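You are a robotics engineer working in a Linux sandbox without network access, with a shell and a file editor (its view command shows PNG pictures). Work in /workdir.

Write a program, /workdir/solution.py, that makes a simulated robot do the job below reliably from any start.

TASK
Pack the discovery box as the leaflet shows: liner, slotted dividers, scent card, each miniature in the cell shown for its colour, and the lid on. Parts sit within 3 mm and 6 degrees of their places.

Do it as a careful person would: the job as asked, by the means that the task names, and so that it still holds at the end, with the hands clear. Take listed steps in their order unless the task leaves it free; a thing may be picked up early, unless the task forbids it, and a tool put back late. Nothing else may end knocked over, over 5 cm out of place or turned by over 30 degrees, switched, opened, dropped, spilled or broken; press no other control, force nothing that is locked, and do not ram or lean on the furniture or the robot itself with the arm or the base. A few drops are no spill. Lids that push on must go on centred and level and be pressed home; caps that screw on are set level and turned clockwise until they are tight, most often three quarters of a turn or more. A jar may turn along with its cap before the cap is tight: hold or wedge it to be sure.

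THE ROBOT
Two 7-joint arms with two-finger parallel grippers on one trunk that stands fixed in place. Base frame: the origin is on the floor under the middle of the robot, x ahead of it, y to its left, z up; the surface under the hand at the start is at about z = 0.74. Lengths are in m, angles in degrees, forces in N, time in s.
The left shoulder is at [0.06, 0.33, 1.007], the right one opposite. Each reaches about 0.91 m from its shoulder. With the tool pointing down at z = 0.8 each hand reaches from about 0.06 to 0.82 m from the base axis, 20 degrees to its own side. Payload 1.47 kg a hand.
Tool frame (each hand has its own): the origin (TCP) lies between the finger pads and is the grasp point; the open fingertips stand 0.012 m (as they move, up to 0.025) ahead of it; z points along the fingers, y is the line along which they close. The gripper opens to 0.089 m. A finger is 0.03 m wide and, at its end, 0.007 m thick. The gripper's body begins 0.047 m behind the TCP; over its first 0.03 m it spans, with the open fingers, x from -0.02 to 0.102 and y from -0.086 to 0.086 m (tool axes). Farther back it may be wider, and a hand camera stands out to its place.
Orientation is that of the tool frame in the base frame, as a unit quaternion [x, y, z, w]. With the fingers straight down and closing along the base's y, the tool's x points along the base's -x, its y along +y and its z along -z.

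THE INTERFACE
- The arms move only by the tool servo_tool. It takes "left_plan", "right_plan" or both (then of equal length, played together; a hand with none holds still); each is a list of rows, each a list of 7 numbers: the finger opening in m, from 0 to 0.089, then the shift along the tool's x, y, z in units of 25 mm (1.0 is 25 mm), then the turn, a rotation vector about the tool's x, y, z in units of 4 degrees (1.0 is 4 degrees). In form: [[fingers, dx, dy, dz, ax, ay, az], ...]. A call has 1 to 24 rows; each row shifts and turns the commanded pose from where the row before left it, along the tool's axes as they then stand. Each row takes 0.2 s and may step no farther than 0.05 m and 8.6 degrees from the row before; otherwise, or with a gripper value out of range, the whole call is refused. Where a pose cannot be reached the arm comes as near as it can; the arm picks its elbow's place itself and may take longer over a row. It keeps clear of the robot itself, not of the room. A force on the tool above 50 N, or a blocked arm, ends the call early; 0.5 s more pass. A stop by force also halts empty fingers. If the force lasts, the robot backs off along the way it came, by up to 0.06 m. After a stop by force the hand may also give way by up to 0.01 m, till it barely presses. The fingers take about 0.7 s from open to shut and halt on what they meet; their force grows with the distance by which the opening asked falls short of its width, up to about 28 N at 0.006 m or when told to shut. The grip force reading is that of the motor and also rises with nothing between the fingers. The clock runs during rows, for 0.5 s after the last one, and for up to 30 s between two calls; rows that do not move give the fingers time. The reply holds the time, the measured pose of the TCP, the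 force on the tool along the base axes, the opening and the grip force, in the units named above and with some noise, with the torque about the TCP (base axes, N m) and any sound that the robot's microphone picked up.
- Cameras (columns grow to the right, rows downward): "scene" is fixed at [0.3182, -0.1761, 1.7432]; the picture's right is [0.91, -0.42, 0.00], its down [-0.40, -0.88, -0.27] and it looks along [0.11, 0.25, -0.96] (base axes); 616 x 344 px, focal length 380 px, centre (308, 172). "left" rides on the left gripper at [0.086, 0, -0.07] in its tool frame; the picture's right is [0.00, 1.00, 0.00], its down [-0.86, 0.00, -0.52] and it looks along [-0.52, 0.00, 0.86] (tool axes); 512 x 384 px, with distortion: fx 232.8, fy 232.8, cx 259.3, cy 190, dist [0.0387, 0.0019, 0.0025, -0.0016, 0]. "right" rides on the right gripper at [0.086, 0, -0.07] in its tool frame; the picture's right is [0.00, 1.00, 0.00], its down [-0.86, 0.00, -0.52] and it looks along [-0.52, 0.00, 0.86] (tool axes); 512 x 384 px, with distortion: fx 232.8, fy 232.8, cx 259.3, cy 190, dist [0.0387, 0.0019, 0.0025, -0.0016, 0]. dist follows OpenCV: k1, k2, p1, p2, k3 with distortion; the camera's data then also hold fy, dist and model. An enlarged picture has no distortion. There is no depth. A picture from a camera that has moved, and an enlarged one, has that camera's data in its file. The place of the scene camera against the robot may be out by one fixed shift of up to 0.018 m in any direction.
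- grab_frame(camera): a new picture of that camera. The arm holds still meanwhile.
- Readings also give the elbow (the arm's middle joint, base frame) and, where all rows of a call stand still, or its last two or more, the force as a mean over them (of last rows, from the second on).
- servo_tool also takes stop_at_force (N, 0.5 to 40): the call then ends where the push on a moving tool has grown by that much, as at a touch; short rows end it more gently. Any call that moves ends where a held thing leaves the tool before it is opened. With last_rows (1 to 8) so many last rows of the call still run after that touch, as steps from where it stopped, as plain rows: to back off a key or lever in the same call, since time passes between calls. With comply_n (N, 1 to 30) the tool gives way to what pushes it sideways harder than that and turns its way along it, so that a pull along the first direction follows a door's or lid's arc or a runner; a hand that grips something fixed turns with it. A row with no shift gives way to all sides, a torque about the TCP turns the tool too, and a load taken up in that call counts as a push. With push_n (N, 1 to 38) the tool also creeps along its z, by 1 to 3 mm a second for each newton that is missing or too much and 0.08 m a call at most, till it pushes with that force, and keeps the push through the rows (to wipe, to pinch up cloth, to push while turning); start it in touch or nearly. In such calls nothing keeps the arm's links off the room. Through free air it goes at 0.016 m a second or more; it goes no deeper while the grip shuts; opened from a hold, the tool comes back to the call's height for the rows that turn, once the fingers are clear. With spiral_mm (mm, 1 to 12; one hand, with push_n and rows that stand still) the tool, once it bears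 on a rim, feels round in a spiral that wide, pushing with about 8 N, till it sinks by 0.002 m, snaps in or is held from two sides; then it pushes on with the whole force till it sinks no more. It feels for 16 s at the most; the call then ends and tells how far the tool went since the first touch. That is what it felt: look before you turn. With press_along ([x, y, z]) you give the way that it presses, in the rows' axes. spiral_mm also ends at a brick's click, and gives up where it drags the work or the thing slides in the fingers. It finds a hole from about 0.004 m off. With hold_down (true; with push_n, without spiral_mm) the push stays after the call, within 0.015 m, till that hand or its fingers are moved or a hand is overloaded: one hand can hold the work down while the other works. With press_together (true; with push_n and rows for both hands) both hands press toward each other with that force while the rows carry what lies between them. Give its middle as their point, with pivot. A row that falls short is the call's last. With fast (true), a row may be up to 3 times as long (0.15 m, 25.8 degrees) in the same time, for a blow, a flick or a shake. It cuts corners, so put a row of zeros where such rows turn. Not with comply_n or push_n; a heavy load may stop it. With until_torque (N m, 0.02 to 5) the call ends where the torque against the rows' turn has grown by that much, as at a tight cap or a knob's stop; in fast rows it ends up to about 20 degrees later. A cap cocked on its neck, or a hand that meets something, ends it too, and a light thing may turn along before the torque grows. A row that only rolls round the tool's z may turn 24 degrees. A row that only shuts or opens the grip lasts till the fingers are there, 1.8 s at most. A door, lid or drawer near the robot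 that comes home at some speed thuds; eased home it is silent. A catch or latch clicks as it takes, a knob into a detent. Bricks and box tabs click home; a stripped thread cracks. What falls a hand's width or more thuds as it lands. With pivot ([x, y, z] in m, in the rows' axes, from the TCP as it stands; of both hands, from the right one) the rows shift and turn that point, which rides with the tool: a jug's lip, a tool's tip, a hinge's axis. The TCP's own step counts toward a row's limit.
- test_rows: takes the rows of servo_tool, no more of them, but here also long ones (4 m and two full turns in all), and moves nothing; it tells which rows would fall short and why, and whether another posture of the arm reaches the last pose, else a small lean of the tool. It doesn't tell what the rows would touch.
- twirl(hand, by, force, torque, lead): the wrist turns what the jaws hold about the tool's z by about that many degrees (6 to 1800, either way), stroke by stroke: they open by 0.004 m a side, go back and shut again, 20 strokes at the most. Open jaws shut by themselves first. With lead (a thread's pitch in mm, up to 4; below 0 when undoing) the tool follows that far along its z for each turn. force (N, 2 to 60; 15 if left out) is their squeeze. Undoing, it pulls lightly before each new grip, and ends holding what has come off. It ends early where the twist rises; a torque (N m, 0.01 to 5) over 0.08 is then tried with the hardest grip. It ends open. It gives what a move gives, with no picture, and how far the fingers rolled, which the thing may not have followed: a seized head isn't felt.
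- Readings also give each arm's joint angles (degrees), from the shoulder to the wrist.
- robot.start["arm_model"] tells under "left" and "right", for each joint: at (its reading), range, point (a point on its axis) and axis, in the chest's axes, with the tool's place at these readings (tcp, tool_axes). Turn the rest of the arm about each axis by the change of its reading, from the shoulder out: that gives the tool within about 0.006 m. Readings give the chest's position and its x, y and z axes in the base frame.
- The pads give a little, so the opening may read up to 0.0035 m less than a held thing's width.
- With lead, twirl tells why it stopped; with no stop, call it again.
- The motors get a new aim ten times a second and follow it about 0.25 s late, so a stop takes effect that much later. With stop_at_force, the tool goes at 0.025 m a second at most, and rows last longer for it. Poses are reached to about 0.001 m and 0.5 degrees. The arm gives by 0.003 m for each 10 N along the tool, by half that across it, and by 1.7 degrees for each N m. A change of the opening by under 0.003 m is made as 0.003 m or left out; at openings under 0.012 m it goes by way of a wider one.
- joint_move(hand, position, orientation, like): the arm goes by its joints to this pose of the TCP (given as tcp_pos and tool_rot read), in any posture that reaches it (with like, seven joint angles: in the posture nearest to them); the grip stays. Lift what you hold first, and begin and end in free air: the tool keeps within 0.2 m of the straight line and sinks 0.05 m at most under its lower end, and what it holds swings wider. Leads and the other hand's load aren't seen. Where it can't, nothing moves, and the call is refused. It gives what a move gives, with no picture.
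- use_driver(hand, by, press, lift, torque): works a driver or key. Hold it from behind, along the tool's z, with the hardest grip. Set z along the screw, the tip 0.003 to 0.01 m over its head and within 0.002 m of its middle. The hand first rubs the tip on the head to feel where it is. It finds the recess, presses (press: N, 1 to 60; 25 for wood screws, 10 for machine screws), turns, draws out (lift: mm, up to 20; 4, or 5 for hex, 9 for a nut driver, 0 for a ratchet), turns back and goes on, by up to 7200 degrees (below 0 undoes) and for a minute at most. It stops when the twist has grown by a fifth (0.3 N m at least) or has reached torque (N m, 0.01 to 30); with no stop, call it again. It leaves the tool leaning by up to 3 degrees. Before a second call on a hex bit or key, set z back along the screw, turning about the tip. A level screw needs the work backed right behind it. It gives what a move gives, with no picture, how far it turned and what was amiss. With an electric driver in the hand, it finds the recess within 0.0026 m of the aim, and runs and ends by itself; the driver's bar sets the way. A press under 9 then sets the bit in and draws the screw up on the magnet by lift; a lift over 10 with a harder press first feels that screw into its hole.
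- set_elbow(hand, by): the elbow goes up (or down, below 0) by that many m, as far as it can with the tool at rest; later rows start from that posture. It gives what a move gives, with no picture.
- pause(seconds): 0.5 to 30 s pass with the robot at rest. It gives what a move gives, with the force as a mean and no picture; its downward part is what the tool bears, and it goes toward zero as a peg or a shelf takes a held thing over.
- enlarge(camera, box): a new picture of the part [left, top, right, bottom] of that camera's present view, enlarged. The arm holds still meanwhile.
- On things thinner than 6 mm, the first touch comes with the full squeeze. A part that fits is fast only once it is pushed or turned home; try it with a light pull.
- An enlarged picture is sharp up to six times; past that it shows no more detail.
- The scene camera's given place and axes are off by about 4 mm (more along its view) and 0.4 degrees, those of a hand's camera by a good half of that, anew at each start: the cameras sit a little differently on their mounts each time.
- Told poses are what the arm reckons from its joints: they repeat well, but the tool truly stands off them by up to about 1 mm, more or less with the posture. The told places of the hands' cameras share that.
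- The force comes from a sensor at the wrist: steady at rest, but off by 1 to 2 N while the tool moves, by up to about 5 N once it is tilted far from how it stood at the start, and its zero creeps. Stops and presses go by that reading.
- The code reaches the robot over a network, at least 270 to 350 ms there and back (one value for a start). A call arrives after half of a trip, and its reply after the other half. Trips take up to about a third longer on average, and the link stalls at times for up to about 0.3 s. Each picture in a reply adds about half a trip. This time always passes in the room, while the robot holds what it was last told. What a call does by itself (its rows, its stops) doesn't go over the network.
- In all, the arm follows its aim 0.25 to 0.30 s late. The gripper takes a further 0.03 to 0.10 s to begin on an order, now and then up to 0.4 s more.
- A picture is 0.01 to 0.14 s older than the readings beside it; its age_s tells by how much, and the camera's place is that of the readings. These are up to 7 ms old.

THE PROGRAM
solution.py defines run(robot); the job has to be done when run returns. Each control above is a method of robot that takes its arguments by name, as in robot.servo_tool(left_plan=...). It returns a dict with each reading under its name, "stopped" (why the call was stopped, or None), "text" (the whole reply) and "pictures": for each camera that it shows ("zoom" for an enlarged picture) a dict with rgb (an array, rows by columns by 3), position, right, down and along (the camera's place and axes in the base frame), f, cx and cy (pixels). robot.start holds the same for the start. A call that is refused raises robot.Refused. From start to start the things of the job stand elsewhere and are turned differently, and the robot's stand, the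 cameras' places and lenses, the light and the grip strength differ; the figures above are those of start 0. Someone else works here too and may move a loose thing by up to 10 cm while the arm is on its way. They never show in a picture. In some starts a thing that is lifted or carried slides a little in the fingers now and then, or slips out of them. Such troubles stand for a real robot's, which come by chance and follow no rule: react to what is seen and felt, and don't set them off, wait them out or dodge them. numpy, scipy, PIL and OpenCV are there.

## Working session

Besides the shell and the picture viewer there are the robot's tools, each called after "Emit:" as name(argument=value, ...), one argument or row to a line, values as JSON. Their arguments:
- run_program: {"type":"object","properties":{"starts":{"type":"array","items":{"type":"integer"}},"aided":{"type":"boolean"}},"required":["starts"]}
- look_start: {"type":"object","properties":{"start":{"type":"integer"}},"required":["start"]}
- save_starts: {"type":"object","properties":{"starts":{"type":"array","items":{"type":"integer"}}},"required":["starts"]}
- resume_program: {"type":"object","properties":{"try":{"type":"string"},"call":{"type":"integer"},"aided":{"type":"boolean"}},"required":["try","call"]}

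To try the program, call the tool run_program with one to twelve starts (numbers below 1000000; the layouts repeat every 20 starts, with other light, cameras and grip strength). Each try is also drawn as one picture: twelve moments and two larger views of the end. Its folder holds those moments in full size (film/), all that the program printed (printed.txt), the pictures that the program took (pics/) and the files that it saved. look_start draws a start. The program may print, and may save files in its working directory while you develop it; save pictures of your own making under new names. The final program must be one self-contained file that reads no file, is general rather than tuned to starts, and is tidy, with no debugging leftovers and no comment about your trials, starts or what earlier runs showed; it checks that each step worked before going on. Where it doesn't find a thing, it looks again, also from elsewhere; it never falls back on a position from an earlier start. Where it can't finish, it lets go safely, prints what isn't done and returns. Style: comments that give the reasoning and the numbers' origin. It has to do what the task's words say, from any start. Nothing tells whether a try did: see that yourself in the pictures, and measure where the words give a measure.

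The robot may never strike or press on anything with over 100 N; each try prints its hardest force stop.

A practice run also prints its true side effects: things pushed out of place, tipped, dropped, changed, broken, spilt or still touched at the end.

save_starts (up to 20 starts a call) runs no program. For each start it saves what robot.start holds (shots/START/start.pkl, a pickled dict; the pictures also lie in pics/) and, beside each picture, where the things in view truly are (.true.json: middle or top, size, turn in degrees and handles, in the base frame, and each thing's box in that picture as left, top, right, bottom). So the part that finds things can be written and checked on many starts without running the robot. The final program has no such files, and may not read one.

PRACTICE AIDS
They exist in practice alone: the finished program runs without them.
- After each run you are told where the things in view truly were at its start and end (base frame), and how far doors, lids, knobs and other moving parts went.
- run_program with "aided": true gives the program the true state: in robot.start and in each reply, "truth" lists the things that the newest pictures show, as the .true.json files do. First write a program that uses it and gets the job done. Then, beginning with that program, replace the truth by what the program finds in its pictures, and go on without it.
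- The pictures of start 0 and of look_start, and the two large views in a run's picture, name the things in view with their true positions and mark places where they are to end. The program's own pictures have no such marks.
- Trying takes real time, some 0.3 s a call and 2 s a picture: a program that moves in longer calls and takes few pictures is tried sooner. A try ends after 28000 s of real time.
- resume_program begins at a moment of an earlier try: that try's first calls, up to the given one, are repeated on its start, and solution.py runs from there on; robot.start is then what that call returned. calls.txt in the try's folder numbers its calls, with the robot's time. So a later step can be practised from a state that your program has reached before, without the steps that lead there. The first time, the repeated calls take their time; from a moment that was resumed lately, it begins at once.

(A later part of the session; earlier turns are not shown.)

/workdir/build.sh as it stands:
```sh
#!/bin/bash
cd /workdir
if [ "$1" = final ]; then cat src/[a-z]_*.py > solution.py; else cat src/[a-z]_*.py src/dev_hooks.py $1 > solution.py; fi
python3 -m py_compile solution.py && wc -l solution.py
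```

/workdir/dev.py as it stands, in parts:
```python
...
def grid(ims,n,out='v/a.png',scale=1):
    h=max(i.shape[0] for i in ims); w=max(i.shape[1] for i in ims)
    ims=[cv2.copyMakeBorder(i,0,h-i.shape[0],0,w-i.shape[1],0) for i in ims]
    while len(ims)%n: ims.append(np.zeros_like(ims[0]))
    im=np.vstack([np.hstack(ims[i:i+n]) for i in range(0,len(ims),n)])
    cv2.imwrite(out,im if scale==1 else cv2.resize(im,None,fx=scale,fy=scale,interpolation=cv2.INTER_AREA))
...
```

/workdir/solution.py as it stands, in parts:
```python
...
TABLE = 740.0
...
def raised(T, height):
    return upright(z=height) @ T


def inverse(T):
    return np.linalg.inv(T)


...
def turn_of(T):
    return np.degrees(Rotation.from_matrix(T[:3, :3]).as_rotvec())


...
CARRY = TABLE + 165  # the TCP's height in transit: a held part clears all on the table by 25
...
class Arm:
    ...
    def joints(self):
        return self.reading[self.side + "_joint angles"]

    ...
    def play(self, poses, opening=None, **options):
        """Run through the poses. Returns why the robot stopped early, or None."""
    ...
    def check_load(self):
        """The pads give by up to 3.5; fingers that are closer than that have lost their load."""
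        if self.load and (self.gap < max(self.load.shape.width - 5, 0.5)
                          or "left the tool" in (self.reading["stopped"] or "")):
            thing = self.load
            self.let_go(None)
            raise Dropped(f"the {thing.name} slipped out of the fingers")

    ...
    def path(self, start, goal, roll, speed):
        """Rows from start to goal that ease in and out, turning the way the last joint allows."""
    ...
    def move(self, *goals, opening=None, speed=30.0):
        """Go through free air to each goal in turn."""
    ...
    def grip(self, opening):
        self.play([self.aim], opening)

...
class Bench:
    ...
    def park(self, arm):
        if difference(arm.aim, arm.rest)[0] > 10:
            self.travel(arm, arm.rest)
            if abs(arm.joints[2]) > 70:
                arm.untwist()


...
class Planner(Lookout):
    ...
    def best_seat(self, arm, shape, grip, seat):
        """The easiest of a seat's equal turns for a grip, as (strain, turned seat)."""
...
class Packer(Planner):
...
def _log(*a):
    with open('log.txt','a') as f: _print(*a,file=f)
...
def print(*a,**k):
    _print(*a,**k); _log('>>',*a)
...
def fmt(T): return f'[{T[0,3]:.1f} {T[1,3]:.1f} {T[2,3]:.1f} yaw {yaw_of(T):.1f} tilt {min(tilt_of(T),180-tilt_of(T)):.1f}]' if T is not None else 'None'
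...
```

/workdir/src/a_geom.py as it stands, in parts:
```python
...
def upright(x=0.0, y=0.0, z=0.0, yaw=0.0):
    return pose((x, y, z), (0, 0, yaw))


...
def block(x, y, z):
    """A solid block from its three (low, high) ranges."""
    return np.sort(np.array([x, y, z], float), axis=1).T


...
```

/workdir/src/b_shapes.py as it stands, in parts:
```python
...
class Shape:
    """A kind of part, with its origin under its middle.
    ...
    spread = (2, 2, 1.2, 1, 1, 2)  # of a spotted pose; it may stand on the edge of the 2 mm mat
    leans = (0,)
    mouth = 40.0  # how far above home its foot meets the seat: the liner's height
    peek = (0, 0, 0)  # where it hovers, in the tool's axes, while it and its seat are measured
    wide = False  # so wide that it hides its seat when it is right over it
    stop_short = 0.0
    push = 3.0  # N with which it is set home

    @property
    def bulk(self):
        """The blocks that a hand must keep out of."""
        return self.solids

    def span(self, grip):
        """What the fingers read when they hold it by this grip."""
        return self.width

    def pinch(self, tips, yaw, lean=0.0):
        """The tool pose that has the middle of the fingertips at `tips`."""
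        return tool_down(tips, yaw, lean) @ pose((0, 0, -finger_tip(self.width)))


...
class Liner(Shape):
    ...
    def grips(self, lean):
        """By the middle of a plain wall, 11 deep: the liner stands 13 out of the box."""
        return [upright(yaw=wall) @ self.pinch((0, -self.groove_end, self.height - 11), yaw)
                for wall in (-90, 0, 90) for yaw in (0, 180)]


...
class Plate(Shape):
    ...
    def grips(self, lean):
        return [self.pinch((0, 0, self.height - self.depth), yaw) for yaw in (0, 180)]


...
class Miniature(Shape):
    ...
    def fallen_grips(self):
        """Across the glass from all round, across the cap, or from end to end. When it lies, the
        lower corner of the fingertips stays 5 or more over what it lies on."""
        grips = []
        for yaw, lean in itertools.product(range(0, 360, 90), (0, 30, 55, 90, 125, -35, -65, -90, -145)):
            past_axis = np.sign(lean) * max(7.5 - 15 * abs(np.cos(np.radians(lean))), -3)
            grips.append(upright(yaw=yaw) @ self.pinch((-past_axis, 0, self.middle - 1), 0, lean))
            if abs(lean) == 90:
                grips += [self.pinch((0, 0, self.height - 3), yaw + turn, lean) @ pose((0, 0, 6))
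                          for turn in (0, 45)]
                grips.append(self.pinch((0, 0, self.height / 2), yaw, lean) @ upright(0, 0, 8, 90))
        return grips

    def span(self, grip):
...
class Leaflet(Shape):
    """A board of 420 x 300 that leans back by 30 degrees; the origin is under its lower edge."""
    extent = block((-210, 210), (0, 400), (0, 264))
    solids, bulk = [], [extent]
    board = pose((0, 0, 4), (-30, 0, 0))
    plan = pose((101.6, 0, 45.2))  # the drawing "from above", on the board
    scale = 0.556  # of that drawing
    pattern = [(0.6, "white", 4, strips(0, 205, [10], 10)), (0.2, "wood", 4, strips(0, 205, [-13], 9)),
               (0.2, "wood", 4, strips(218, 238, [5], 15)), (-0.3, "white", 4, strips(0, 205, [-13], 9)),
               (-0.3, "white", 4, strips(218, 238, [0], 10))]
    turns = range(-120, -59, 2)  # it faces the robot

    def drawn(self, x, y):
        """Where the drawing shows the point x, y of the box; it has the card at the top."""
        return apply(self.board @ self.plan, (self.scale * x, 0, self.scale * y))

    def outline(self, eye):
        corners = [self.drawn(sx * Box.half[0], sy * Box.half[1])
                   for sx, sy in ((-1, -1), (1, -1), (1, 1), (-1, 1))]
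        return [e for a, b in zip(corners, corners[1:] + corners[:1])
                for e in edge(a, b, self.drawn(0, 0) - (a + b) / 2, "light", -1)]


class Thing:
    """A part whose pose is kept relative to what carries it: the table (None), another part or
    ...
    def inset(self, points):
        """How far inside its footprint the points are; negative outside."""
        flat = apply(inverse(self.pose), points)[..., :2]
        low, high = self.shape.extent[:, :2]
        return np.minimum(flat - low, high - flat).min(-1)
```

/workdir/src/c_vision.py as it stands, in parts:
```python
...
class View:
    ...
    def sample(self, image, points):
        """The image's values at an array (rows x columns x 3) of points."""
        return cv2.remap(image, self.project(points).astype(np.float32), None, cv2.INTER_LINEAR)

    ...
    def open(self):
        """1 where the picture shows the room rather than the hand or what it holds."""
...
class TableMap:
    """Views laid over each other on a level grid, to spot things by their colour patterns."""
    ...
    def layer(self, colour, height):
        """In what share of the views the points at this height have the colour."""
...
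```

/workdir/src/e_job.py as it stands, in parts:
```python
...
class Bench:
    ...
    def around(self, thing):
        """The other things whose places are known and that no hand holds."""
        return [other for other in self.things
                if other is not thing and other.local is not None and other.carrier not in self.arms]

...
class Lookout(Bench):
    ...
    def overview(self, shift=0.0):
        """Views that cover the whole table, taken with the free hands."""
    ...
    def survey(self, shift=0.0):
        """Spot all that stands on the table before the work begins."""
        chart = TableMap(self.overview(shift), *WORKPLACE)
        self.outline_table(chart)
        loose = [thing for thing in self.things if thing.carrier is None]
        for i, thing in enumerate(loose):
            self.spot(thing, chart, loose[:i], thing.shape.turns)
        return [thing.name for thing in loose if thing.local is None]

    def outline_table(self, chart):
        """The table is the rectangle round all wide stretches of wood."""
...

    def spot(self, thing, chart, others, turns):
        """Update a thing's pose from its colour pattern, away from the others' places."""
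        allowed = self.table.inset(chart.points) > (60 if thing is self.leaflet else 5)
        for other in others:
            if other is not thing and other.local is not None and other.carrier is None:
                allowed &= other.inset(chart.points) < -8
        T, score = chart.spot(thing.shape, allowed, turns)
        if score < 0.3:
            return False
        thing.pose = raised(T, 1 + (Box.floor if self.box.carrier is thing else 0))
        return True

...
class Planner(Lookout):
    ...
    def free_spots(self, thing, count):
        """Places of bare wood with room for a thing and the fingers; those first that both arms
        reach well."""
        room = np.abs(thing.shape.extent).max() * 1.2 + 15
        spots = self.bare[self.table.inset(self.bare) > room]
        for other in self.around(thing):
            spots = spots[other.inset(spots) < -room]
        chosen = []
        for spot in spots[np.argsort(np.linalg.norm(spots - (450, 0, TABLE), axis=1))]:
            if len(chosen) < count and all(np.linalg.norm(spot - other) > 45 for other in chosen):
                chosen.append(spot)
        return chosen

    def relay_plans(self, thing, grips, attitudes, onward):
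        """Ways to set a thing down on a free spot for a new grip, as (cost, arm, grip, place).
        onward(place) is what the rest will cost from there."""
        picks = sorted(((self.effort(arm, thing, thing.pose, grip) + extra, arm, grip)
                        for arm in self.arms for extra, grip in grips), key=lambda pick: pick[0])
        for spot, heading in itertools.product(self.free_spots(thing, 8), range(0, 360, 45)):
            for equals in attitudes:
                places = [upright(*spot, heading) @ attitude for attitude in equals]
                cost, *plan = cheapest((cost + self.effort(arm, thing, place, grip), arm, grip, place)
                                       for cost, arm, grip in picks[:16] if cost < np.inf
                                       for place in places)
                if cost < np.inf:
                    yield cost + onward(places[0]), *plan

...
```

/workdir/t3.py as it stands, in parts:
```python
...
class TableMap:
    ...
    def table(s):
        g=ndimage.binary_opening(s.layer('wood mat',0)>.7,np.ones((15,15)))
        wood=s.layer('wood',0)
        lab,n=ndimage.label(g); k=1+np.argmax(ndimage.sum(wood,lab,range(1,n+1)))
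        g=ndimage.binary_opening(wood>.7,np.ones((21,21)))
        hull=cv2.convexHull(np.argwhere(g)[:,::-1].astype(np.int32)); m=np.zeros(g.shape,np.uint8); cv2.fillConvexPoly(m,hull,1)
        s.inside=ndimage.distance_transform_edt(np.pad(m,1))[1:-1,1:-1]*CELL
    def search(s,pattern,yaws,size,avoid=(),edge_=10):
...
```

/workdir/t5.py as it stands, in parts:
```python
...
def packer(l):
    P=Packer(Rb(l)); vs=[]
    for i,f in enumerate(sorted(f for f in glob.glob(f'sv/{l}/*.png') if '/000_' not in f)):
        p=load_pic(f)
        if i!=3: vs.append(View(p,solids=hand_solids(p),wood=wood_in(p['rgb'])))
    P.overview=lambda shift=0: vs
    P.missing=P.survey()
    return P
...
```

```bash
cd /workdir && python3 - <<'E'
p='src/b_shapes.py'; s=open(p).read()
s=s.replace('''            if abs(lean) == 90:
                grips += [self.pinch((0, 0, self.height - 3), yaw + turn, lean) @ pose((0, 0, 6))
                          for turn in (0, 45)]
                grips.append(self.pinch((0, 0, self.height / 2), yaw, lean) @ upright(0, 0, 8, 90))
        return grips
''','''        for yaw, lean in itertools.product(range(0, 360, 45), (-90, 90)):
            grips.append(self.pinch((0, 0, self.height - 3), yaw, lean) @ pose((0, 0, 6)))
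            grips.append(self.pinch((0, 0, self.height / 2), yaw, lean) @ upright(0, 0, 5, 90))
        return grips
''')
s=s.replace("    solids, bulk = [], [extent]\n","    solids, bulk = [], [block((-210, 210), (0, 400), (0, 4))]  # its foot; is_clear minds the board\n")
open(p,'w').write(s)
p='src/e_job.py'; s=open(p).read()
a=s.index("        self.outline_table(chart)\n"); b=s.index("    def spot(self, thing")
s=s[:a]+'''        # The table is the rectangle round all wide stretches of wood.
        wood, mat = (ndimage.binary_opening(chart.layer(colour, 0) > 0.7, np.ones((21, 21)))
                     for colour in ("wood", "mat"))
        middle, size, yaw = cv2.minAreaRect(chart.points[wood][:, :2].astype(np.float32))
        self.table = Thing("table", Shape(), upright(*middle, TABLE, yaw))
        self.table.shape.extent = block(*(np.array([-0.5, 0.5]) * s for s in (*size, 0)))
        loose = [thing for thing in self.things if thing.carrier is None]
        for i, thing in enumerate(loose):
            self.spot(thing, chart, loose[:i], thing.shape.turns)
        # What is not wood, mat or the place of a part is someone else's thing: keep 45 from it.
        ours = (chart.layer("wood", 0) + chart.layer("mat", 0) * ndimage.binary_dilation(mat, iterations=25)) > 0.6
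        for thing in self.around(self.leaflet):
            ours |= thing.inset(chart.points) > -30
        ours = ndimage.binary_closing(ours, iterations=2)
        self.bare = chart.points[ndimage.distance_transform_edt(ours) * chart.cell > 45][::23]
        return [thing.name for thing in loose if thing.local is None]

'''+s[b:]
s=s.replace('''if other is not thing and other.local is not None and other.carrier not in self.arms]''','''if other is not thing and other.known and other.carrier not in self.arms]''')
s=s.replace("if other is not thing and other.local is not None and other.carrier is None:","if other is not thing and other.known and other.carrier is None:")
s=s.replace("return [thing.name for thing in loose if thing.local is None]","return [thing.name for thing in loose if not thing.known]")
s=s.replace("room = np.abs(thing.shape.extent).max() * 1.2 + 15","room = np.linalg.norm(np.ptp(thing.shape.extent, axis=0)) / 2 + 22")
s=s.replace("np.linalg.norm(spot - other) > 45 for other in chosen","np.linalg.norm(spot - other) > 60 for other in chosen")
s=s.replace("self.free_spots(thing, 8)","self.free_spots(thing, 10)").replace("picks[:16]","picks[:24]")
open(p,'w').write(s)
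p='src/b_shapes.py'; s=open(p).read()
s=s.replace('''    @property
    def pose(self):
        return self.local if self.carrier is None''','''    @property
    def known(self):
        return self.local is not None and getattr(self.carrier, "known", True)

    @property
    def pose(self):
        return self.local if self.carrier is None''')
open(p,'w').write(s)
E
cat > t17.py <<'E'
from t5 import *
ims=[]
for l in (0,3,7,12,14,17):
    P=packer(l); ch=TableMap(P.overview(),*WORKPLACE)
    im=sum(v.sample(v.smooth,ch.points)*v.sample(v.open,ch.points)[...,None] for v in ch.views)/np.maximum(sum(v.sample(v.open,ch.points) for v in ch.views),.1)[...,None]
    im=im[:,:,::-1].clip(0,255).astype(np.uint8).copy()
    px=lambda p:(int((p[0]-150)/2),int((p[1]+650)/2))
    for p in P.bare: cv2.circle(im,px(p),0,(255,0,0),-1)
    for p in P.free_spots(P.miniatures['red'],10): cv2.circle(im,px(p),4,(0,255,0),-1)
    ims.append(im)
grid(ims,3)
E
python3 t17.py
```

```text
(no output)
```

View /workdir/v/a.png

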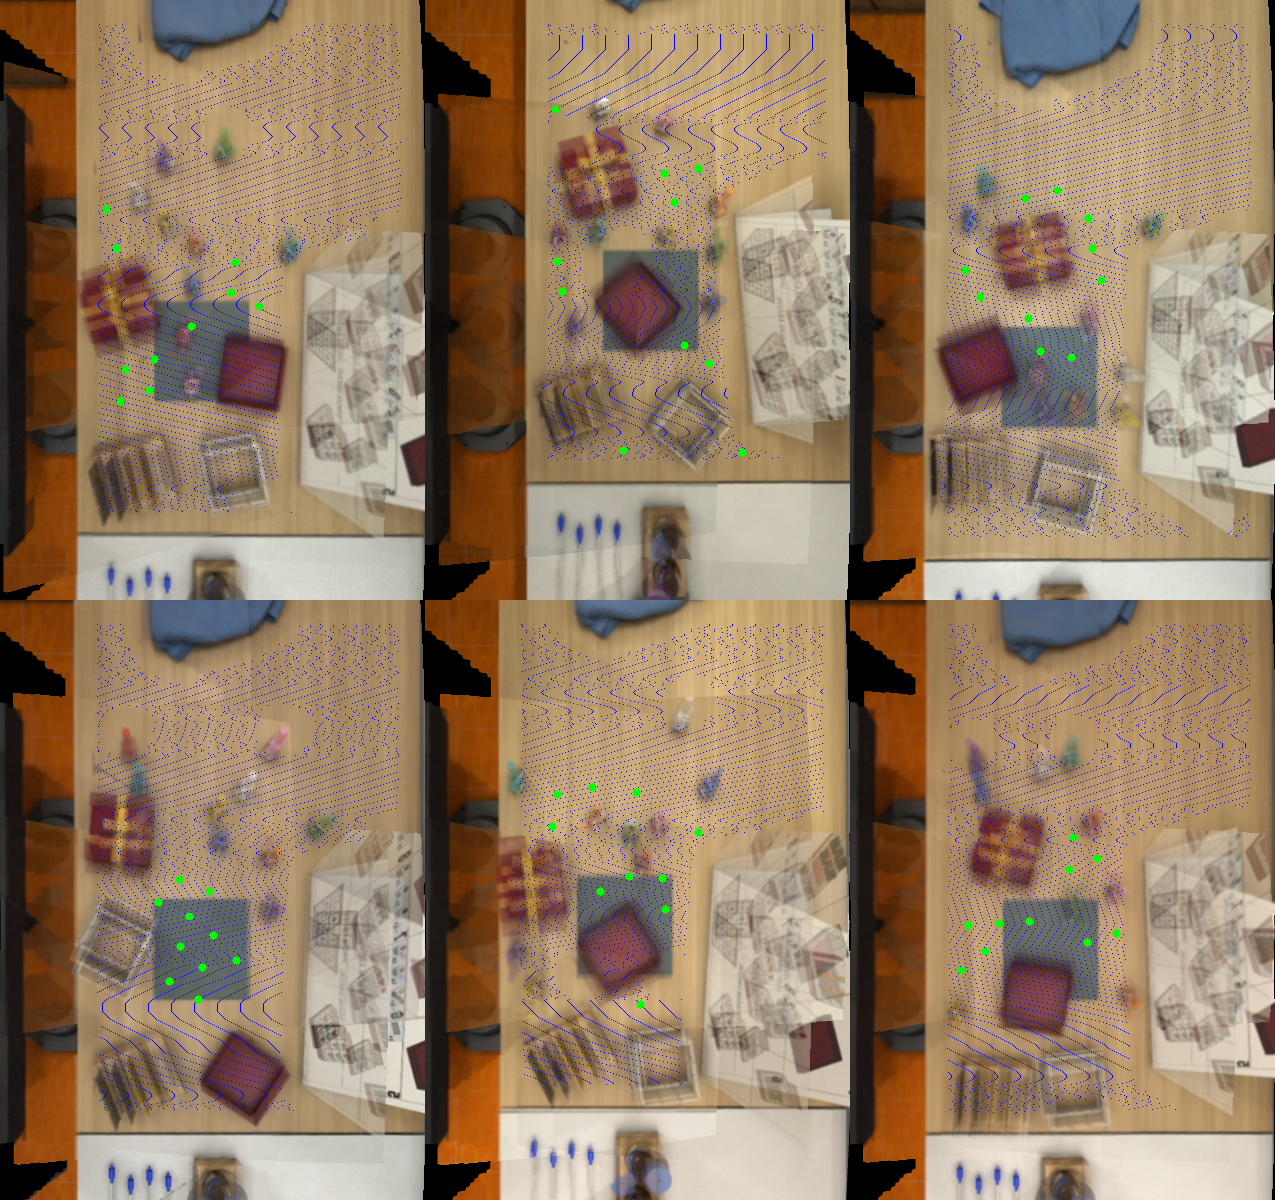

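```bash
cd /workdir && OMP_NUM_THREADS=1 timeout 550 python3 t5.py | awk '{print}' | cut -c1-330 | grep -n "XX\|:[1-9][0-9]\.\|^12\|^2 " ; cat > drop.py <<'E'


# ======================= practice: let chosen things fall on the way to the box
_rng=np.random.default_rng(int(1e5*np.abs(np.array(_SEED if '_SEED' in globals() else 0)).sum()))
_DROP=dict(done=set())
_line_up=Packer.line_up
def line_up(self,arm,seat):
    th=arm.load
    if 'rng' not in _DROP: _DROP['rng']=np.random.default_rng(int(abs(self.box.pose[0,3])*1000))
    rng=_DROP['rng']
    if th.name not in _DROP['done'] and _WHICH(self,th,rng):
        _DROP['done'].add(th.name)
        cost,turned=self.best_seat(arm,th.shape,inverse(th.local),seat)
        foot=self.base.pose@turned; goal=raised(foot,TABLE+72-foot[2,3])@inverse(th.local)
        for o in self.arms:
            if o is not arm: self.park(o)
        poses=[]; start=arm.aim; roll=arm.joints[6]
        for g in [raised(T,max(CARRY-T[2,3],0)) for T in (arm.aim,goal)]+[goal]:
            more,roll=arm.path(start,g,roll,30); poses+=more; start=g
        k=int(rng.integers(2,len(poses)))
        w=arm.gap; arm.load=None
        if k>20: arm.play(poses[:k-20]); poses=poses[k-20:]; k=20
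        rows=[]; before=arm.aim
        for i,T in enumerate(poses[:k+3]):
            st=inverse(before)@T; rows.append([float(v) for v in (0 if i<k else (w+14)/1000,*st[:3,3]/25,*turn_of(st)/4)]); before=T
        arm.reading=arm.robot.servo_tool(**{arm.side+'_plan':rows}); arm.aim=arm.pose; arm.grip(w+14); arm.move(raised(arm.aim,20)); arm.grip(0)
        _log(f'DROP {th.name} at {fmt(arm.pose)} k={k}/{len(poses)}')
        arm.load=th; arm.check_load()
    return _line_up(self,arm,seat)
Packer.line_up=line_up
_pack=Packer.pack
def pack(self,thing,seat):
    try: _pack(self,thing,seat)
    except Trouble as e:
        if not isinstance(thing.shape,Miniature) or self.left.load or self.right.load: raise
        print('FAILED',thing.name,e)
Packer.pack=pack
def _WHICH(self,th,rng): return isinstance(th.shape,Miniature) and len(_DROP['done'])<4 and rng.random()<0.5
E
./build.sh drop.py; python3 -c "
import pyflakes" 2>&1; python3 -m pyflakes solution.py 2>&1 | head
```

```text
3:2 [] l0:0.3 l0:1.2 l0:0.2 l0:0.2 l0:0.2 l0:0.2 | r48:0.4>(554,-26,0) l0:1.3 l0:0.1 r10:0.1 l0:0.6 r10:0.0 r0:0.1>(554,-26,0) l0:0.5 r0:0.0>(554,-26,0) | l0:0.1 | lying XX r35:3.9>(554,-26,0) 13s 5s 1s
13:12 [] l0:0.0 l0:0.5 l0:0.2 l0:0.1 l0:0.1 l0:0.1 | r0:0.0>(450,-4,0) r0:0.1>(450,-4,0) r0:0.0>(450,-4,0) r10:0.3>(450,-4,0) l10:1.1 l10:0.8 l10:0.3 r0:0.1>(450,-4,0) r0:0.1>(450,-4,0) | l0:0.7 | lying r55:3.5>(390,-18,0) r45:0.1>(486,16,90) 12s 14s 3s
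1863 solution.py
Traceback (most recent call last):
  File "<string>", line 2, in <module>
    import pyflakes
ModuleNotFoundError: No module named 'pyflakes'
python3.13: No module named pyflakes
```

Emit:
run_program(
  starts=[140,141,142,152],
  aided=true,
)

```text
start 140: the program ran to its end; ended at 1645 s after 598 calls; force stops 0; side effects: none; picture: runs/014_start140/film.png
truly, at the start (base frame, m): discovery box middle [0.648, 0.092, 0.757], turned -172.0 degrees; grooved liner middle [0.612, 0.28, 0.76], turned -10.0 degrees; black divider middle [0.363, 0.309, 0.77], turned -104.0 degrees; yellow divider middle [0.421, 0.294, 0.77], turned -104.0 degrees; black divider middle [0.392, 0.302, 0.77], turned -104.0 degrees; yellow divider middle [0.45, 0.287, 0.77], turned -104.0 degrees; scent card middle [0.479, 0.28, 0.773], turned -104.0 degrees; red miniature middle [0.516, 0.017, 0.77], turned 99.0 degrees; orange miniature middle [0.541, -0.157, 0.768], turned -18.0 degrees; yellow miniature middle [0.485, -0.199, 0.768], turned -111.0 degrees; green miniature middle [0.592, -0.338, 0.768], turned 66.0 degrees; teal miniature middle [0.721, -0.145, 0.768], turned 131.0 degrees; blue miniature middle [0.534, -0.074, 0.768], turned -143.0 degrees; purple miniature middle [0.48, -0.317, 0.768], turned -172.0 degrees; pink miniature middle [0.531, 0.112, 0.77], turned 87.0 degrees; white miniature middle [0.431, -0.247, 0.768], turned 133.0 degrees
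truly, at the end (base frame, m): discovery box middle [0.649, 0.092, 0.757], turned -172.0 degrees; grooved liner middle [0.649, 0.091, 0.766], turned 8.0 degrees; black divider middle [0.647, 0.105, 0.764], turned -172.0 degrees; yellow divider middle [0.665, 0.091, 0.763], turned 98.0 degrees; black divider middle [0.652, 0.072, 0.764], turned -172.0 degrees; yellow divider middle [0.633, 0.086, 0.764], turned 98.0 degrees; scent card middle [0.642, 0.144, 0.775], turned -172.0 degrees; red miniature middle [0.614, 0.117, 0.775], turned 8.0 degrees; orange miniature middle [0.645, 0.121, 0.774], turned 98.0 degrees; yellow miniature middle [0.678, 0.126, 0.773], turned -172.0 degrees; green miniature middle [0.618, 0.084, 0.775], turned 97.0 degrees; teal miniature middle [0.65, 0.089, 0.774], turned 98.0 degrees; blue miniature middle [0.683, 0.093, 0.773], turned -82.0 degrees; purple miniature middle [0.622, 0.051, 0.775], turned -171.0 degrees; pink miniature middle [0.655, 0.056, 0.774], turned 98.0 degrees; white miniature middle [0.686, 0.06, 0.773], turned -170.0 degrees
Trouble: the second yellow divider slipped out of the fingers.
Trouble: the orange miniature slipped out of the fingers.
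Trouble: the yellow miniature slipped out of the fingers.
FAILED yellow miniature the yellow miniature was not found
Trouble: the green miniature slipped out of the fingers.
Trouble: the blue miniature slipped out of the fingers.
The white miniature is not as it was; looking for it.

start 141: the program ran to its end; ended at 2104 s after 783 calls; force stops 0; side effects: none; picture: runs/014_start141/film.png
truly, at the start (base frame, m): discovery box middle [0.516, 0.072, 0.757], turned 101.0 degrees; grooved liner middle [0.543, 0.333, 0.76], turned 63.0 degrees; black divider middle [0.257, 0.246, 0.77], turned -65.0 degrees; yellow divider middle [0.312, 0.271, 0.77], turned -65.0 degrees; black divider middle [0.284, 0.258, 0.77], turned -65.0 degrees; yellow divider middle [0.339, 0.283, 0.77], turned -65.0 degrees; scent card middle [0.366, 0.296, 0.773], turned -65.0 degrees; red miniature middle [0.562, -0.103, 0.768], turned 88.0 degrees; orange miniature middle [0.504, -0.285, 0.768], turned 114.0 degrees; yellow miniature middle [0.385, 0.057, 0.77], turned 172.0 degrees; green miniature middle [0.673, -0.271, 0.768], turned -170.0 degrees; teal miniature middle [0.451, 0.184, 0.768], turned -36.0 degrees; blue miniature middle [0.275, -0.308, 0.768], turned 76.0 degrees; purple miniature middle [0.563, -0.04, 0.769], turned -28.0 degrees; pink miniature middle [0.47, -0.217, 0.768], turned -32.0 degrees; white miniature middle [0.347, -0.288, 0.768], turned -36.0 degrees
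truly, at the end (base frame, m): discovery box middle [0.517, 0.072, 0.757], turned 102.0 degrees; grooved liner middle [0.518, 0.072, 0.766], turned 101.0 degrees; black divider middle [0.504, 0.07, 0.764], turned -79.0 degrees; yellow divider middle [0.517, 0.089, 0.764], turned 11.0 degrees; black divider middle [0.536, 0.076, 0.764], turned -79.0 degrees; yellow divider middle [0.524, 0.056, 0.764], turned 11.0 degrees; scent card middle [0.466, 0.06, 0.775], turned -79.0 degrees; red miniature middle [0.495, 0.035, 0.774], turned 101.0 degrees; orange miniature middle [0.488, 0.067, 0.774], turned -79.0 degrees; yellow miniature middle [0.483, 0.099, 0.774], turned -169.0 degrees; teal miniature middle [0.52, 0.073, 0.774], turned 10.0 degrees; blue miniature middle [0.26, -0.244, 0.768], turned 82.0 degrees; purple miniature middle [0.56, 0.046, 0.774], turned -79.0 degrees; pink miniature middle [0.552, 0.078, 0.774], turned -79.0 degrees; white miniature middle [0.546, 0.111, 0.774], turned 13.0 degrees; ribboned lid middle [0.518, 0.073, 0.801], turned 102.0 degrees
Trouble: the red miniature slipped out of the fingers.
FAILED red miniature the red miniature was not found
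Trouble: the orange miniature slipped out of the fingers.
Trouble: the left hand did not arrive (118 mm short).
Trouble: the fingers met something above the orange miniature.
Trouble: the teal miniature slipped out of the fingers.
Trouble: the fingers missed the blue miniature.
Trouble: the right hand did not arrive (103 mm short).
Trouble: the right hand did not arrive (103 mm short).
Trouble: the right hand did not arrive (103 mm short).
Trouble: the right hand did not arrive (104 mm short).
Trouble: the right hand did not arrive (102 mm short).
Trouble: the right hand did not arrive (104 mm short).
Trouble: the right hand did not arrive (103 mm short).
FAILED blue miniature the blue miniature could not be packed
The white miniature is not as it was; looking for it.
Trouble: the right hand did not arrive (70 mm short).
The white miniature is not as it was; looking for it.
Trouble: the right hand did not arrive (70 mm short).
The white miniature is not as it was; looking for it.
Trouble: the right hand did not arrive (70 mm short).
The white miniature is not as it was; looking for it.
Trouble: the right hand did not arrive (70 mm short).
The white miniature is not as it was; looking for it.
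Trouble: the right hand did not arrive (70 mm short).
Trouble: the white miniature slipped out of the fingers.

start 142: the program ran to its end; ended at 1253 s after 445 calls; force stops 0; side effects: none; picture: runs/014_start142/film.png
truly, at the start (base frame, m): discovery box middle [0.672, 0.069, 0.757], turned -47.0 degrees; grooved liner middle [0.681, 0.294, 0.76], turned 178.0 degrees; black divider middle [0.387, 0.3, 0.77], turned -94.0 degrees; yellow divider middle [0.447, 0.297, 0.77], turned -94.0 degrees; black divider middle [0.417, 0.298, 0.77], turned -94.0 degrees; yellow divider middle [0.477, 0.295, 0.77], turned -94.0 degrees; scent card middle [0.507, 0.293, 0.773], turned -94.0 degrees; red miniature middle [0.881, -0.165, 0.768], turned -71.0 degrees; orange miniature middle [0.403, -0.234, 0.768], turned -30.0 degrees; yellow miniature middle [0.462, -0.003, 0.768], turned -49.0 degrees; green miniature middle [0.678, -0.338, 0.768], turned 115.0 degrees; teal miniature middle [0.456, -0.142, 0.768], turned -1.0 degrees; blue miniature middle [0.576, -0.359, 0.768], turned 50.0 degrees; purple miniature middle [0.648, -0.136, 0.768], turned -104.0 degrees; pink miniature middle [0.403, -0.122, 0.768], turned -165.0 degrees; white miniature middle [0.562, -0.265, 0.768], turned -18.0 degrees
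truly, at the end (base frame, m): discovery box middle [0.672, 0.069, 0.757], turned -47.0 degrees; grooved liner middle [0.671, 0.068, 0.766], turned 134.0 degrees; black divider middle [0.661, 0.059, 0.764], turned -47.0 degrees; yellow divider middle [0.662, 0.082, 0.764], turned 44.0 degrees; black divider middle [0.685, 0.082, 0.764], turned -47.0 degrees; yellow divider middle [0.684, 0.058, 0.764], turned 44.0 degrees; scent card middle [0.632, 0.032, 0.775], turned -46.0 degrees; red miniature middle [0.881, -0.165, 0.768], turned -71.0 degrees; orange miniature middle [0.421, -0.212, 0.768], turned -26.0 degrees; yellow miniature middle [0.626, 0.071, 0.774], turned 43.0 degrees; green miniature middle [0.769, 0.037, 0.755], turned -168.0 degrees; teal miniature middle [0.456, -0.142, 0.768], turned -1.0 degrees; blue miniature middle [0.576, -0.359, 0.768], turned 50.0 degrees; purple miniature middle [0.648, -0.136, 0.768], turned -104.0 degrees; pink miniature middle [0.403, -0.122, 0.768], turned -165.0 degrees; white miniature middle [0.562, -0.265, 0.768], turned -18.0 degrees
FAILED red miniature the red miniature is out of reach
Trouble: the orange miniature slipped out of the fingers.
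Trouble: the right hand did not arrive (67 mm short).
Trouble: the right hand did not arrive (68 mm short).
Trouble: the right hand did not arrive (70 mm short).
Trouble: the right hand did not arrive (67 mm short).
Trouble: the right hand did not arrive (66 mm short).
Trouble: the right hand did not arrive (68 mm short).
Trouble: the right hand did not arrive (69 mm short).
FAILED orange miniature the orange miniature could not be packed
Trouble: the right hand did not arrive (14 mm short).
y(robot))
         ~~~~^^^^^^^^^^^^^
  File "solution.py", line 1728, in run
    Packer(robot).work()
    ~~~~~~~~~~~~~~~~~~^^
  File "solution.py", line 1720, in work
    self.pack(self.miniatures[colour], upright(*cell))
    ~~~~~~~~~^^^^^^^^^^^^^^^^^^^^^^^^^^^^^^^^^^^^^^^^^
  File "solution.py", line 1858, in pack
    try: _pack(self,thing,seat)
         ~~~~~^^^^^^^^^^^^^^^^^
  File "solution.py", line 1791, in g
    try: return f(self,*a,**k)
                ~^^^^^^^^^^^^^
  File "solution.py", line 1675, in pack
    self.put_aside(thing.carrier)
    ~~~~~~~~~~~~~~^^^^^^^^^^^^^^^
  File "solution.py", line 1791, in g
    try: return f(self,*a,**k)
                ~^^^^^^^^^^^^^
  File "solution.py", line 1577, in put_aside
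    thing, grip = arm.load, inverse(arm.load.local)
                                    ^^^^^^^^^^^^^^
AttributeError: 'NoneType' object has no attribute 'local'

start 152: the program ran to its end; ended at 2228 s after 767 calls; force stops 0; side effects: none; picture: runs/014_start152/film.png
truly, at the start (base frame, m): discovery box middle [0.631, 0.295, 0.755], turned -56.0 degrees; grooved liner middle [0.383, 0.04, 0.761], turned 117.0 degrees; black divider middle [0.375, 0.32, 0.77], turned -112.0 degrees; yellow divider middle [0.431, 0.297, 0.77], turned -112.0 degrees; black divider middle [0.403, 0.309, 0.77], turned -112.0 degrees; yellow divider middle [0.459, 0.286, 0.77], turned -112.0 degrees; scent card middle [0.487, 0.275, 0.773], turned -112.0 degrees; red miniature middle [0.413, -0.334, 0.768], turned 95.0 degrees; orange miniature middle [0.681, -0.127, 0.768], turned -3.0 degrees; yellow miniature middle [0.581, -0.219, 0.768], turned 70.0 degrees; green miniature middle [0.773, -0.186, 0.768], turned 41.0 degrees; teal miniature middle [0.433, -0.274, 0.768], turned -92.0 degrees; blue miniature middle [0.586, -0.157, 0.768], turned -68.0 degrees; purple miniature middle [0.684, -0.026, 0.768], turned 130.0 degrees; pink miniature middle [0.689, -0.338, 0.768], turned -45.0 degrees; white miniature middle [0.633, -0.26, 0.768], turned 0.0 degrees
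truly, at the end (base frame, m): discovery box middle [0.632, 0.293, 0.755], turned -56.0 degrees; grooved liner middle [0.632, 0.291, 0.764], turned 124.0 degrees; black divider middle [0.62, 0.284, 0.762], turned -56.0 degrees; black divider middle [0.648, 0.302, 0.762], turned 124.0 degrees; yellow divider middle [0.643, 0.279, 0.762], turned -146.0 degrees; scent card middle [0.588, 0.262, 0.773], turned 124.0 degrees; red miniature middle [0.625, 0.247, 0.772], turned -55.0 degrees; orange miniature middle [0.607, 0.274, 0.772], turned 34.0 degrees; green miniature middle [0.654, 0.266, 0.772], turned 124.0 degrees; teal miniature middle [0.635, 0.293, 0.772], turned 122.0 degrees; blue miniature middle [0.616, 0.32, 0.772], turned 34.0 degrees; purple miniature middle [0.68, 0.285, 0.772], turned -146.0 degrees; pink miniature middle [0.662, 0.312, 0.772], turned 123.0 degrees; ribboned lid middle [0.632, 0.291, 0.799], turned -56.0 degrees; tube connector middle [0.37, 0.493, 0.746], turned 0.0 degrees; divider rack middle [0.431, 0.297, 0.751], turned -112.0 degrees
Trouble: the red miniature slipped out of the fingers.
The orange miniature is not as it was; looking for it.
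Trouble: the yellow miniature slipped out of the fingers.
Trouble: the green miniature slipped out of the fingers.
Trouble: the teal miniature slipped out of the fingers.
Trouble: the fingers met something above the teal miniature.
Trouble: the fingers met something above the teal miniature.
Trouble: the teal miniature slipped out of the fingers.
Trouble: the blue miniature slipped out of the fingers.
```

```bash
cd /workdir; cat > lg.py <<'E'
import sys,re
# lg.py run pattern before after
L=open(f'runs/{sys.argv[1]}/log.txt').read().split('\n'); pat=re.compile(sys.argv[2]); b,a=int(sys.argv[3]),int(sys.argv[4]); w=int(sys.argv[5]) if len(sys.argv)>5 else 190
keep=sorted({j for i,l in enumerate(L) if pat.search(l) for j in range(max(i-b,0),min(i+a+1,len(L)))})
last=-1
for j in keep:
    if j!=last+1: print('--',j)
    l=re.sub(r' +',' ',L[j]).replace('miniature','min').replace('the commanded pose is now the measured one','')
    if 'fallen' in l: l=re.sub(r'd=\[.*?\]','',l)
    print(l[:w]); last=j
E
tail -1 runs/014_*/log.txt; python3 lg.py 014_start140 "yellow divider slipped" 6 10; python3 lg.py 014_start140 "DROP|fallen|blob|plan.*place \[|FAILED|not as" 0 0
```

```text
-- 108
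 plan left span 2 tool [446.4 287.1 803.3 yaw -104.7 tilt 0.4] effort 0.2 place None 0s
pick left second yellow divider c137 j=[-46, -17, 49, 140, 17, 53, -8] [444.5 294.7 902.7 yaw 180.0 tilt 0.4]
 feel l 834>803 short=0.0 err=[-0.4, -0.1, -0.4] dF=[-0.1, 0.2, 0.4] gap=10.2 c139
 feel l 803>823 short=0.0 err=[-0.2, -0.3, -0.5] dF=[-1.1, -0.1, -0.6] gap=1.9 c141
line_up left c141 j=[-78, -8, 85, 144, 13, 37, 72] [446.2 286.8 822.8 yaw -104.8 tilt 0.2]
 STOP c142 stopped in row 4 (left hand): the held thing left the tool;  [0.4465, 0.2871, 0.901] [0.3299, -0.4007, 1.0595] 0.0 0.089
>> Trouble: the second yellow divider slipped out of the fingers.
locate rack c142
 spot Rack 0.66 [417.6 294.1 740.0 yaw -104.5 tilt 0.0]
 fit029 Rack m=0.99 n=189 [418.3 295.2 740.8 yaw -105.2 tilt 0.9] d=[-1.17, 0.41, -0.24, 0.71, 0.5, -0.63] 
 fit030 Plate m=0.98 n=92 [446.8 287.6 753.1 yaw -105.2 tilt 0.6] d=[-0.24, -0.25, -0.03, -0.5, 0.02, -0.06] 
 plan left span 2 tool [446.5 287.2 803.6 yaw -105.2 tilt 0.6] effort 0.2 place None 0s
pick left second yellow divider c144 j=[-43, -16, 47, 140, 15, 53, -7] [444.7 294.1 903.6 yaw -180.0 tilt 0.2]
 feel l 834>804 short=0.0 err=[-0.1, 0.9, 0.1] dF=[-0.1, -0.4, -0.1] gap=11.2 c146
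 feel l 804>824 short=0.0 err=[-0.1, -0.1, 0.2] dF=[-0.2, 0.0, -0.2] gap=1.9 c148
line_up left c148 j=[-77, -10, 85, 144, 16, 37, 70] [446.4 287.1 823.8 yaw -105.0 tilt 0.6]
 fit031 Liner m=0.97 n=145 [647.2 88.0 745.9 yaw 8.0 tilt 1.6] d=[0.19, -0.46, -0.21, 0.02, 0.04, 0.13] 
-- 173
DROP orange min at [631.6 87.3 924.5 yaw 105.7 tilt 0.7] k=12/20
-- 177
 blob [625.58553772 -24.9828432 764. ]
-- 180
 fallen045 Miniature m=0.92 n=142 [614.0 20.5 756.6 yaw -72.2 tilt 90.0]  mid [623. -6. 757.] axis [ 0.3 -0.95 0. ] ['TRUE [0.622, -0.006, 0.757] yaw 137.0 tilt 90']
 plan right span 29.0 tool [625.7 -15.1 773.9 yaw -72.2 tilt 55.0] effort 0.3 place [552.0 -150.0 740.0 yaw 135.0 tilt 0.0] 1s
-- 210
DROP yellow min at [675.8 125.7 902.8 yaw 97.9 tilt 0.3] k=17/20
-- 214
 blob [665.55765888 148.35911431 761. ]
 fallen051 Miniature m=0.61 n=90 [672.6 128.3 751.9 yaw 8.7 tilt 2.1]  mid [674. 128. 780.] axis [ 0.04 -0.01 1. ] ['TRUE [0.677, 0.127, 0.773] yaw -172.0 tilt 2']
 blob [679.55765888 126.35911431 794. ]
-- 218
 fallen052 Miniature m=0.65 n=86 [675.9 125.9 745.3 yaw 35.0 tilt 1.1]  mid [676. 126. 773.] axis [ 0.02 -0. 1. ] ['TRUE [0.677, 0.127, 0.773] yaw -172.0 tilt 2']
-- 221
 blob [390. -38. 782.]
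-- 223
 fallen053 Miniature m=0.36 n=95 [393.6 -36.7 745.8 yaw 28.7 tilt 1.5]  mid [394. -37. 774.] axis [ 0.02 -0.02 1. ] ['TRUE [0.677, 0.127, 0.773] yaw -172.0 tilt 2']
 blob [378. -83. 776.]
-- 226
 fallen054 Miniature m=0.35 n=102 [373.3 -83.9 764.4 yaw 79.3 tilt 22.3]  mid [381. -76. 790.] axis [0.27 0.27 0.93] ['TRUE [0.677, 0.127, 0.773] yaw -172.0 tilt 2']
 blob [405. 4. 776.]
-- 229
 fallen055 Miniature m=0.26 n=149 [396.3 15.0 767.7 yaw -67.0 tilt 55.7]  mid [397. -8. 783.] axis [ 0.03 -0.83 0.56] ['TRUE [0.677, 0.127, 0.773] yaw -172.0 tilt 2']
-- 231
 blob [393. -38. 785.]
-- 233
 fallen056 Miniature m=0.47 n=93 [394.6 -39.3 743.0 yaw 59.9 tilt 1.4]  mid [394. -40. 771.] axis [-0.02 -0.01 1. ] ['TRUE [0.677, 0.127, 0.773] yaw -172.0 tilt 2']
 blob [381. -83. 779.]
-- 236
 fallen057 Miniature m=0.31 n=122 [373.2 -90.8 763.2 yaw 75.9 tilt 40.1]  mid [381. -75. 785.] axis [0.28 0.58 0.77] ['TRUE [0.677, 0.127, 0.773] yaw -172.0 tilt 2']
 blob [405. 4. 773.]
-- 239
 fallen058 Miniature m=0.33 n=94 [401.3 -14.5 764.2 yaw -104.3 tilt 11.3]  mid [400. -20. 792.] axis [-0.06 -0.19 0.98] ['TRUE [0.677, 0.127, 0.773] yaw -172.0 tilt 2']
>> FAILED yellow min the yellow min was not found
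-- 250
DROP green min at [596.1 -300.7 924.4 yaw 159.8 tilt 1.0] k=4/22
-- 254
 blob [ 511.84119307 -390.25473172 752. ]
-- 256
 fallen060 Miniature m=0.87 n=150 [557.5 -382.2 755.0 yaw -167.4 tilt 89.9]  mid [ 530. -388. 755.] axis [-0.98 -0.22 -0. ] ['TRUE [0.53, -0.388, 0.755] yaw -168.0 tilt 90']
 plan right span 29.0 tool [520.9 -390.2 772.2 yaw -167.4 tilt 55.1] effort 0.0 place [418.0 -166.0 740.0 yaw 180.0 tilt 0.0] 1s
-- 303
DROP blue min at [552.6 -52.1 925.4 yaw 136.0 tilt 0.8] k=4/19
-- 307
 blob [526.53936572 -77.42561905 773. ]
 fallen071 Miniature m=0.88 n=108 [532.4 -73.1 739.3 yaw 36.4 tilt 0.3]  mid [532. -73. 767.] axis [-0. -0.01 1. ] ['TRUE [0.532, -0.073, 0.768] yaw -143.0 tilt 0']
-- 356
>> The white min is not as it was; looking for it.
-- 358
 blob [ 380. -161. 776.]
-- 360
 fallen085 Miniature m=0.92 n=102 [377.4 -164.4 739.9 yaw 47.9 tilt 0.1]  mid [ 377. -164. 768.] axis [ 0. -0. 1.] ['TRUE [0.377, -0.164, 0.768] yaw 138.0 tilt 0']tail: option used in invalid context -- 1
```

```bash
cd /workdir && for r in 140 141 142 152; do tail -n1 runs/014_start$r/log.txt; done; python3 lg.py 014_start141 "DROP|fallen|blob|plan.*place \[|FAILED|not as|Trouble|STOP|joint_move" 0 0 | head -70
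```

```text
real 1795s cpu 187s
real 2174s cpu 244s
real 1244s cpu 133s
real 2268s cpu 220s
-- 21
 joint_move [-15.3, -39.4, 0.6, 135.7, 0.1, 83.8, -14.8] [0.3301, -0.4005, 1.0594] c32
-- 36
 joint_move [-15.3, -39.7, 0.6, 135.9, 0.4, 83.7, -15.0] [0.3302, -0.3997, 1.0596] c59
-- 47
 joint_move [-15.2, -39.5, 0.5, 135.7, 0.3, 83.8, -14.9] [0.33, 0.3998, 1.0602] c84
-- 169
DROP red min at [492.7 32.2 902.5 yaw -168.1 tilt 0.3] k=12/13
>> Trouble: the red min slipped out of the fingers.
-- 173
 blob [468.29299343 37.05573053 755. ]
 fallen048 Miniature m=0.51 n=125 [490.4 36.0 752.7 yaw -3.2 tilt 1.5]  mid [491. 35. 781.] axis [ 0.01 -0.02 1. ] ['TRUE [0.495, 0.036, 0.774] yaw 102.0 tilt 0']
 blob [338.29299343 -98.94426947 785. ]
-- 177
 fallen049 Miniature m=0.26 n=115 [331.3 -95.2 738.0 yaw -175.8 tilt 22.4]  mid [321. -92. 764.] axis [-0.37 0.1 0.92] ['TRUE [0.495, 0.036, 0.774] yaw 102.0 tilt 0']
 blob [ 365.29299343 -116.94426947 833. ]
-- 180
 fallen050 Miniature m=0.25 n=113 [344.6 -121.8 783.2 yaw 1.2 tilt 0.7]  mid [ 344. -122. 811.] axis [-0.01 0. 1. ] ['TRUE [0.495, 0.036, 0.774] yaw 102.0 tilt 0']
 blob [ 308.29299343 -116.94426947 755. ]
-- 183
 fallen051 Miniature m=0.22 n=123 [317.5 -118.3 760.6 yaw 1.1 tilt 1.8]  mid [ 318. -118. 789.] axis [ 0.03 -0. 1. ] ['TRUE [0.495, 0.036, 0.774] yaw 102.0 tilt 0']
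-- 185
 blob [ 339. -113. 773.]
-- 187
 fallen052 Miniature m=0.23 n=101 [315.1 -95.1 750.6 yaw 1.5 tilt 1.5]  mid [316. -95. 779.] axis [0.02 0.02 1. ] ['TRUE [0.495, 0.036, 0.774] yaw 102.0 tilt 0']
 blob [273. -98. 785.]
-- 190
 joint_move [-15.3, -39.2, 0.5, 135.4, 0.4, 84.0, -14.9] [0.3304, -0.4001, 1.0603] c303
 fallen053 Miniature m=0.23 n=104 [248.6 -118.4 742.6 yaw 86.8 tilt 0.6]  mid [ 248. -119. 771.] axis [-0.01 -0.01 1. ] ['TRUE [0.495, 0.036, 0.774] yaw 102.0 tilt 0']
-- 193
 blob [ 324. -110. 767.]
-- 195
 fallen054 Miniature m=0.16 n=124 [343.1 -94.6 732.5 yaw 81.1 tilt 0.7]  mid [343. -95. 761.] axis [-0.01 -0.01 1. ] ['TRUE [0.495, 0.036, 0.774] yaw 102.0 tilt 0']
 blob [ 330. -194. 770.]
-- 198
 joint_move [-15.3, -39.5, 0.7, 135.8, 0.2, 83.7, -14.6] [0.3305, -0.3997, 1.0593] c335
 fallen055 Miniature m=0.31 n=83 [315.5 -164.7 771.5 yaw 15.3 tilt 20.4]  mid [ 323. -171. 798.] axis [ 0.27 -0.21 0.94] ['TRUE [0.495, 0.036, 0.774] yaw 102.0 tilt 0']
>> FAILED red min the red min was not found
-- 209
DROP orange min at [486.2 64.4 925.2 yaw -168.2 tilt 0.0] k=14/19
>> Trouble: the orange min slipped out of the fingers.
-- 213
 blob [511.26685664 -12.58600839 755. ]
-- 215
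 fallen057 Miniature m=0.68 n=147 [555.3 -9.2 761.2 yaw 180.0 tilt 88.0]  mid [527. -9. 760.] axis [-1. 0. -0.04] ['TRUE [0.527, -0.009, 0.757] yaw -91.0 tilt 90']
-- 218
 blob [222. 391. 791.]
-- 220
 joint_move [-15.2, -39.4, 0.5, 135.6, 0.3, 83.9, -14.9] [0.3301, 0.3997, 1.0594] c399
>> Trouble: the left hand did not arrive (118 mm short).
-- 224
 blob [511.26685664 -12.58600839 755. ]
-- 226
 fallen058 Miniature m=0.69 n=145 [555.4 -9.9 754.8 yaw 178.8 tilt 89.9]  mid [527. -9. 755.] axis [-1. 0.02 -0. ] ['TRUE [0.527, -0.009, 0.757] yaw -91.0 tilt 90']
 plan right span 56.0 tool [527.3 -8.9 774.6 yaw -91.2 tilt 1.1] effort 8.8 place [280.0 -36.0 754.5 yaw 90.0 tilt 90.0] 2s
-- 230
>> Trouble: the fingers met something above the orange min.
-- 233
 blob [502.38807849 -22.33384175 740. ]
 fallen059 Miniature m=0.61 n=142 [555.6 -9.5 753.8 yaw 179.2 tilt 89.9]  mid [528. -9. 754.] axis [-1. 0.01 -0. ] ['TRUE [0.527, -0.009, 0.757] yaw -91.0 tilt 90']
 blob [507.38807849 -11.33384175 767. ]
-- 237
 fallen060 Miniature m=0.70 n=139 [555.3 -11.3 758.2 yaw 179.3 tilt 89.2]  mid [527. -11. 758.] axis [-1. 0.01 -0.01] ['TRUE [0.527, -0.009, 0.757] yaw -91.0 tilt 90']
 plan right span 56.0 tool [527.1 -10.8 777.8 yaw -90.7 tilt 0.9] effort 9.2 place [280.0 -36.0 754.5 yaw 90.0 tilt 90.0] 2s
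-- 247
 blob [303. 3. 794.]
 fallen061 Miniature m=0.70 n=143 [281.3 -37.1 759.8 yaw 88.8 tilt 85.8]  mid [282. -9. 758.] axis [ 0.02 1. -0.07] ['TRUE [0.281, -0.008, 0.755] yaw -180.0 tilt 90']
 plan left span 29.0 tool [282.3 1.4 774.3 yaw 88.8 tilt 59.2] effort 0.0 place [310.0 48.0 740.0 yaw 135.0 tilt 0.0] 2s
-- 308
DROP teal min at [465.0 159.6 925.5 yaw 154.1 tilt 0.2] k=4/16
```

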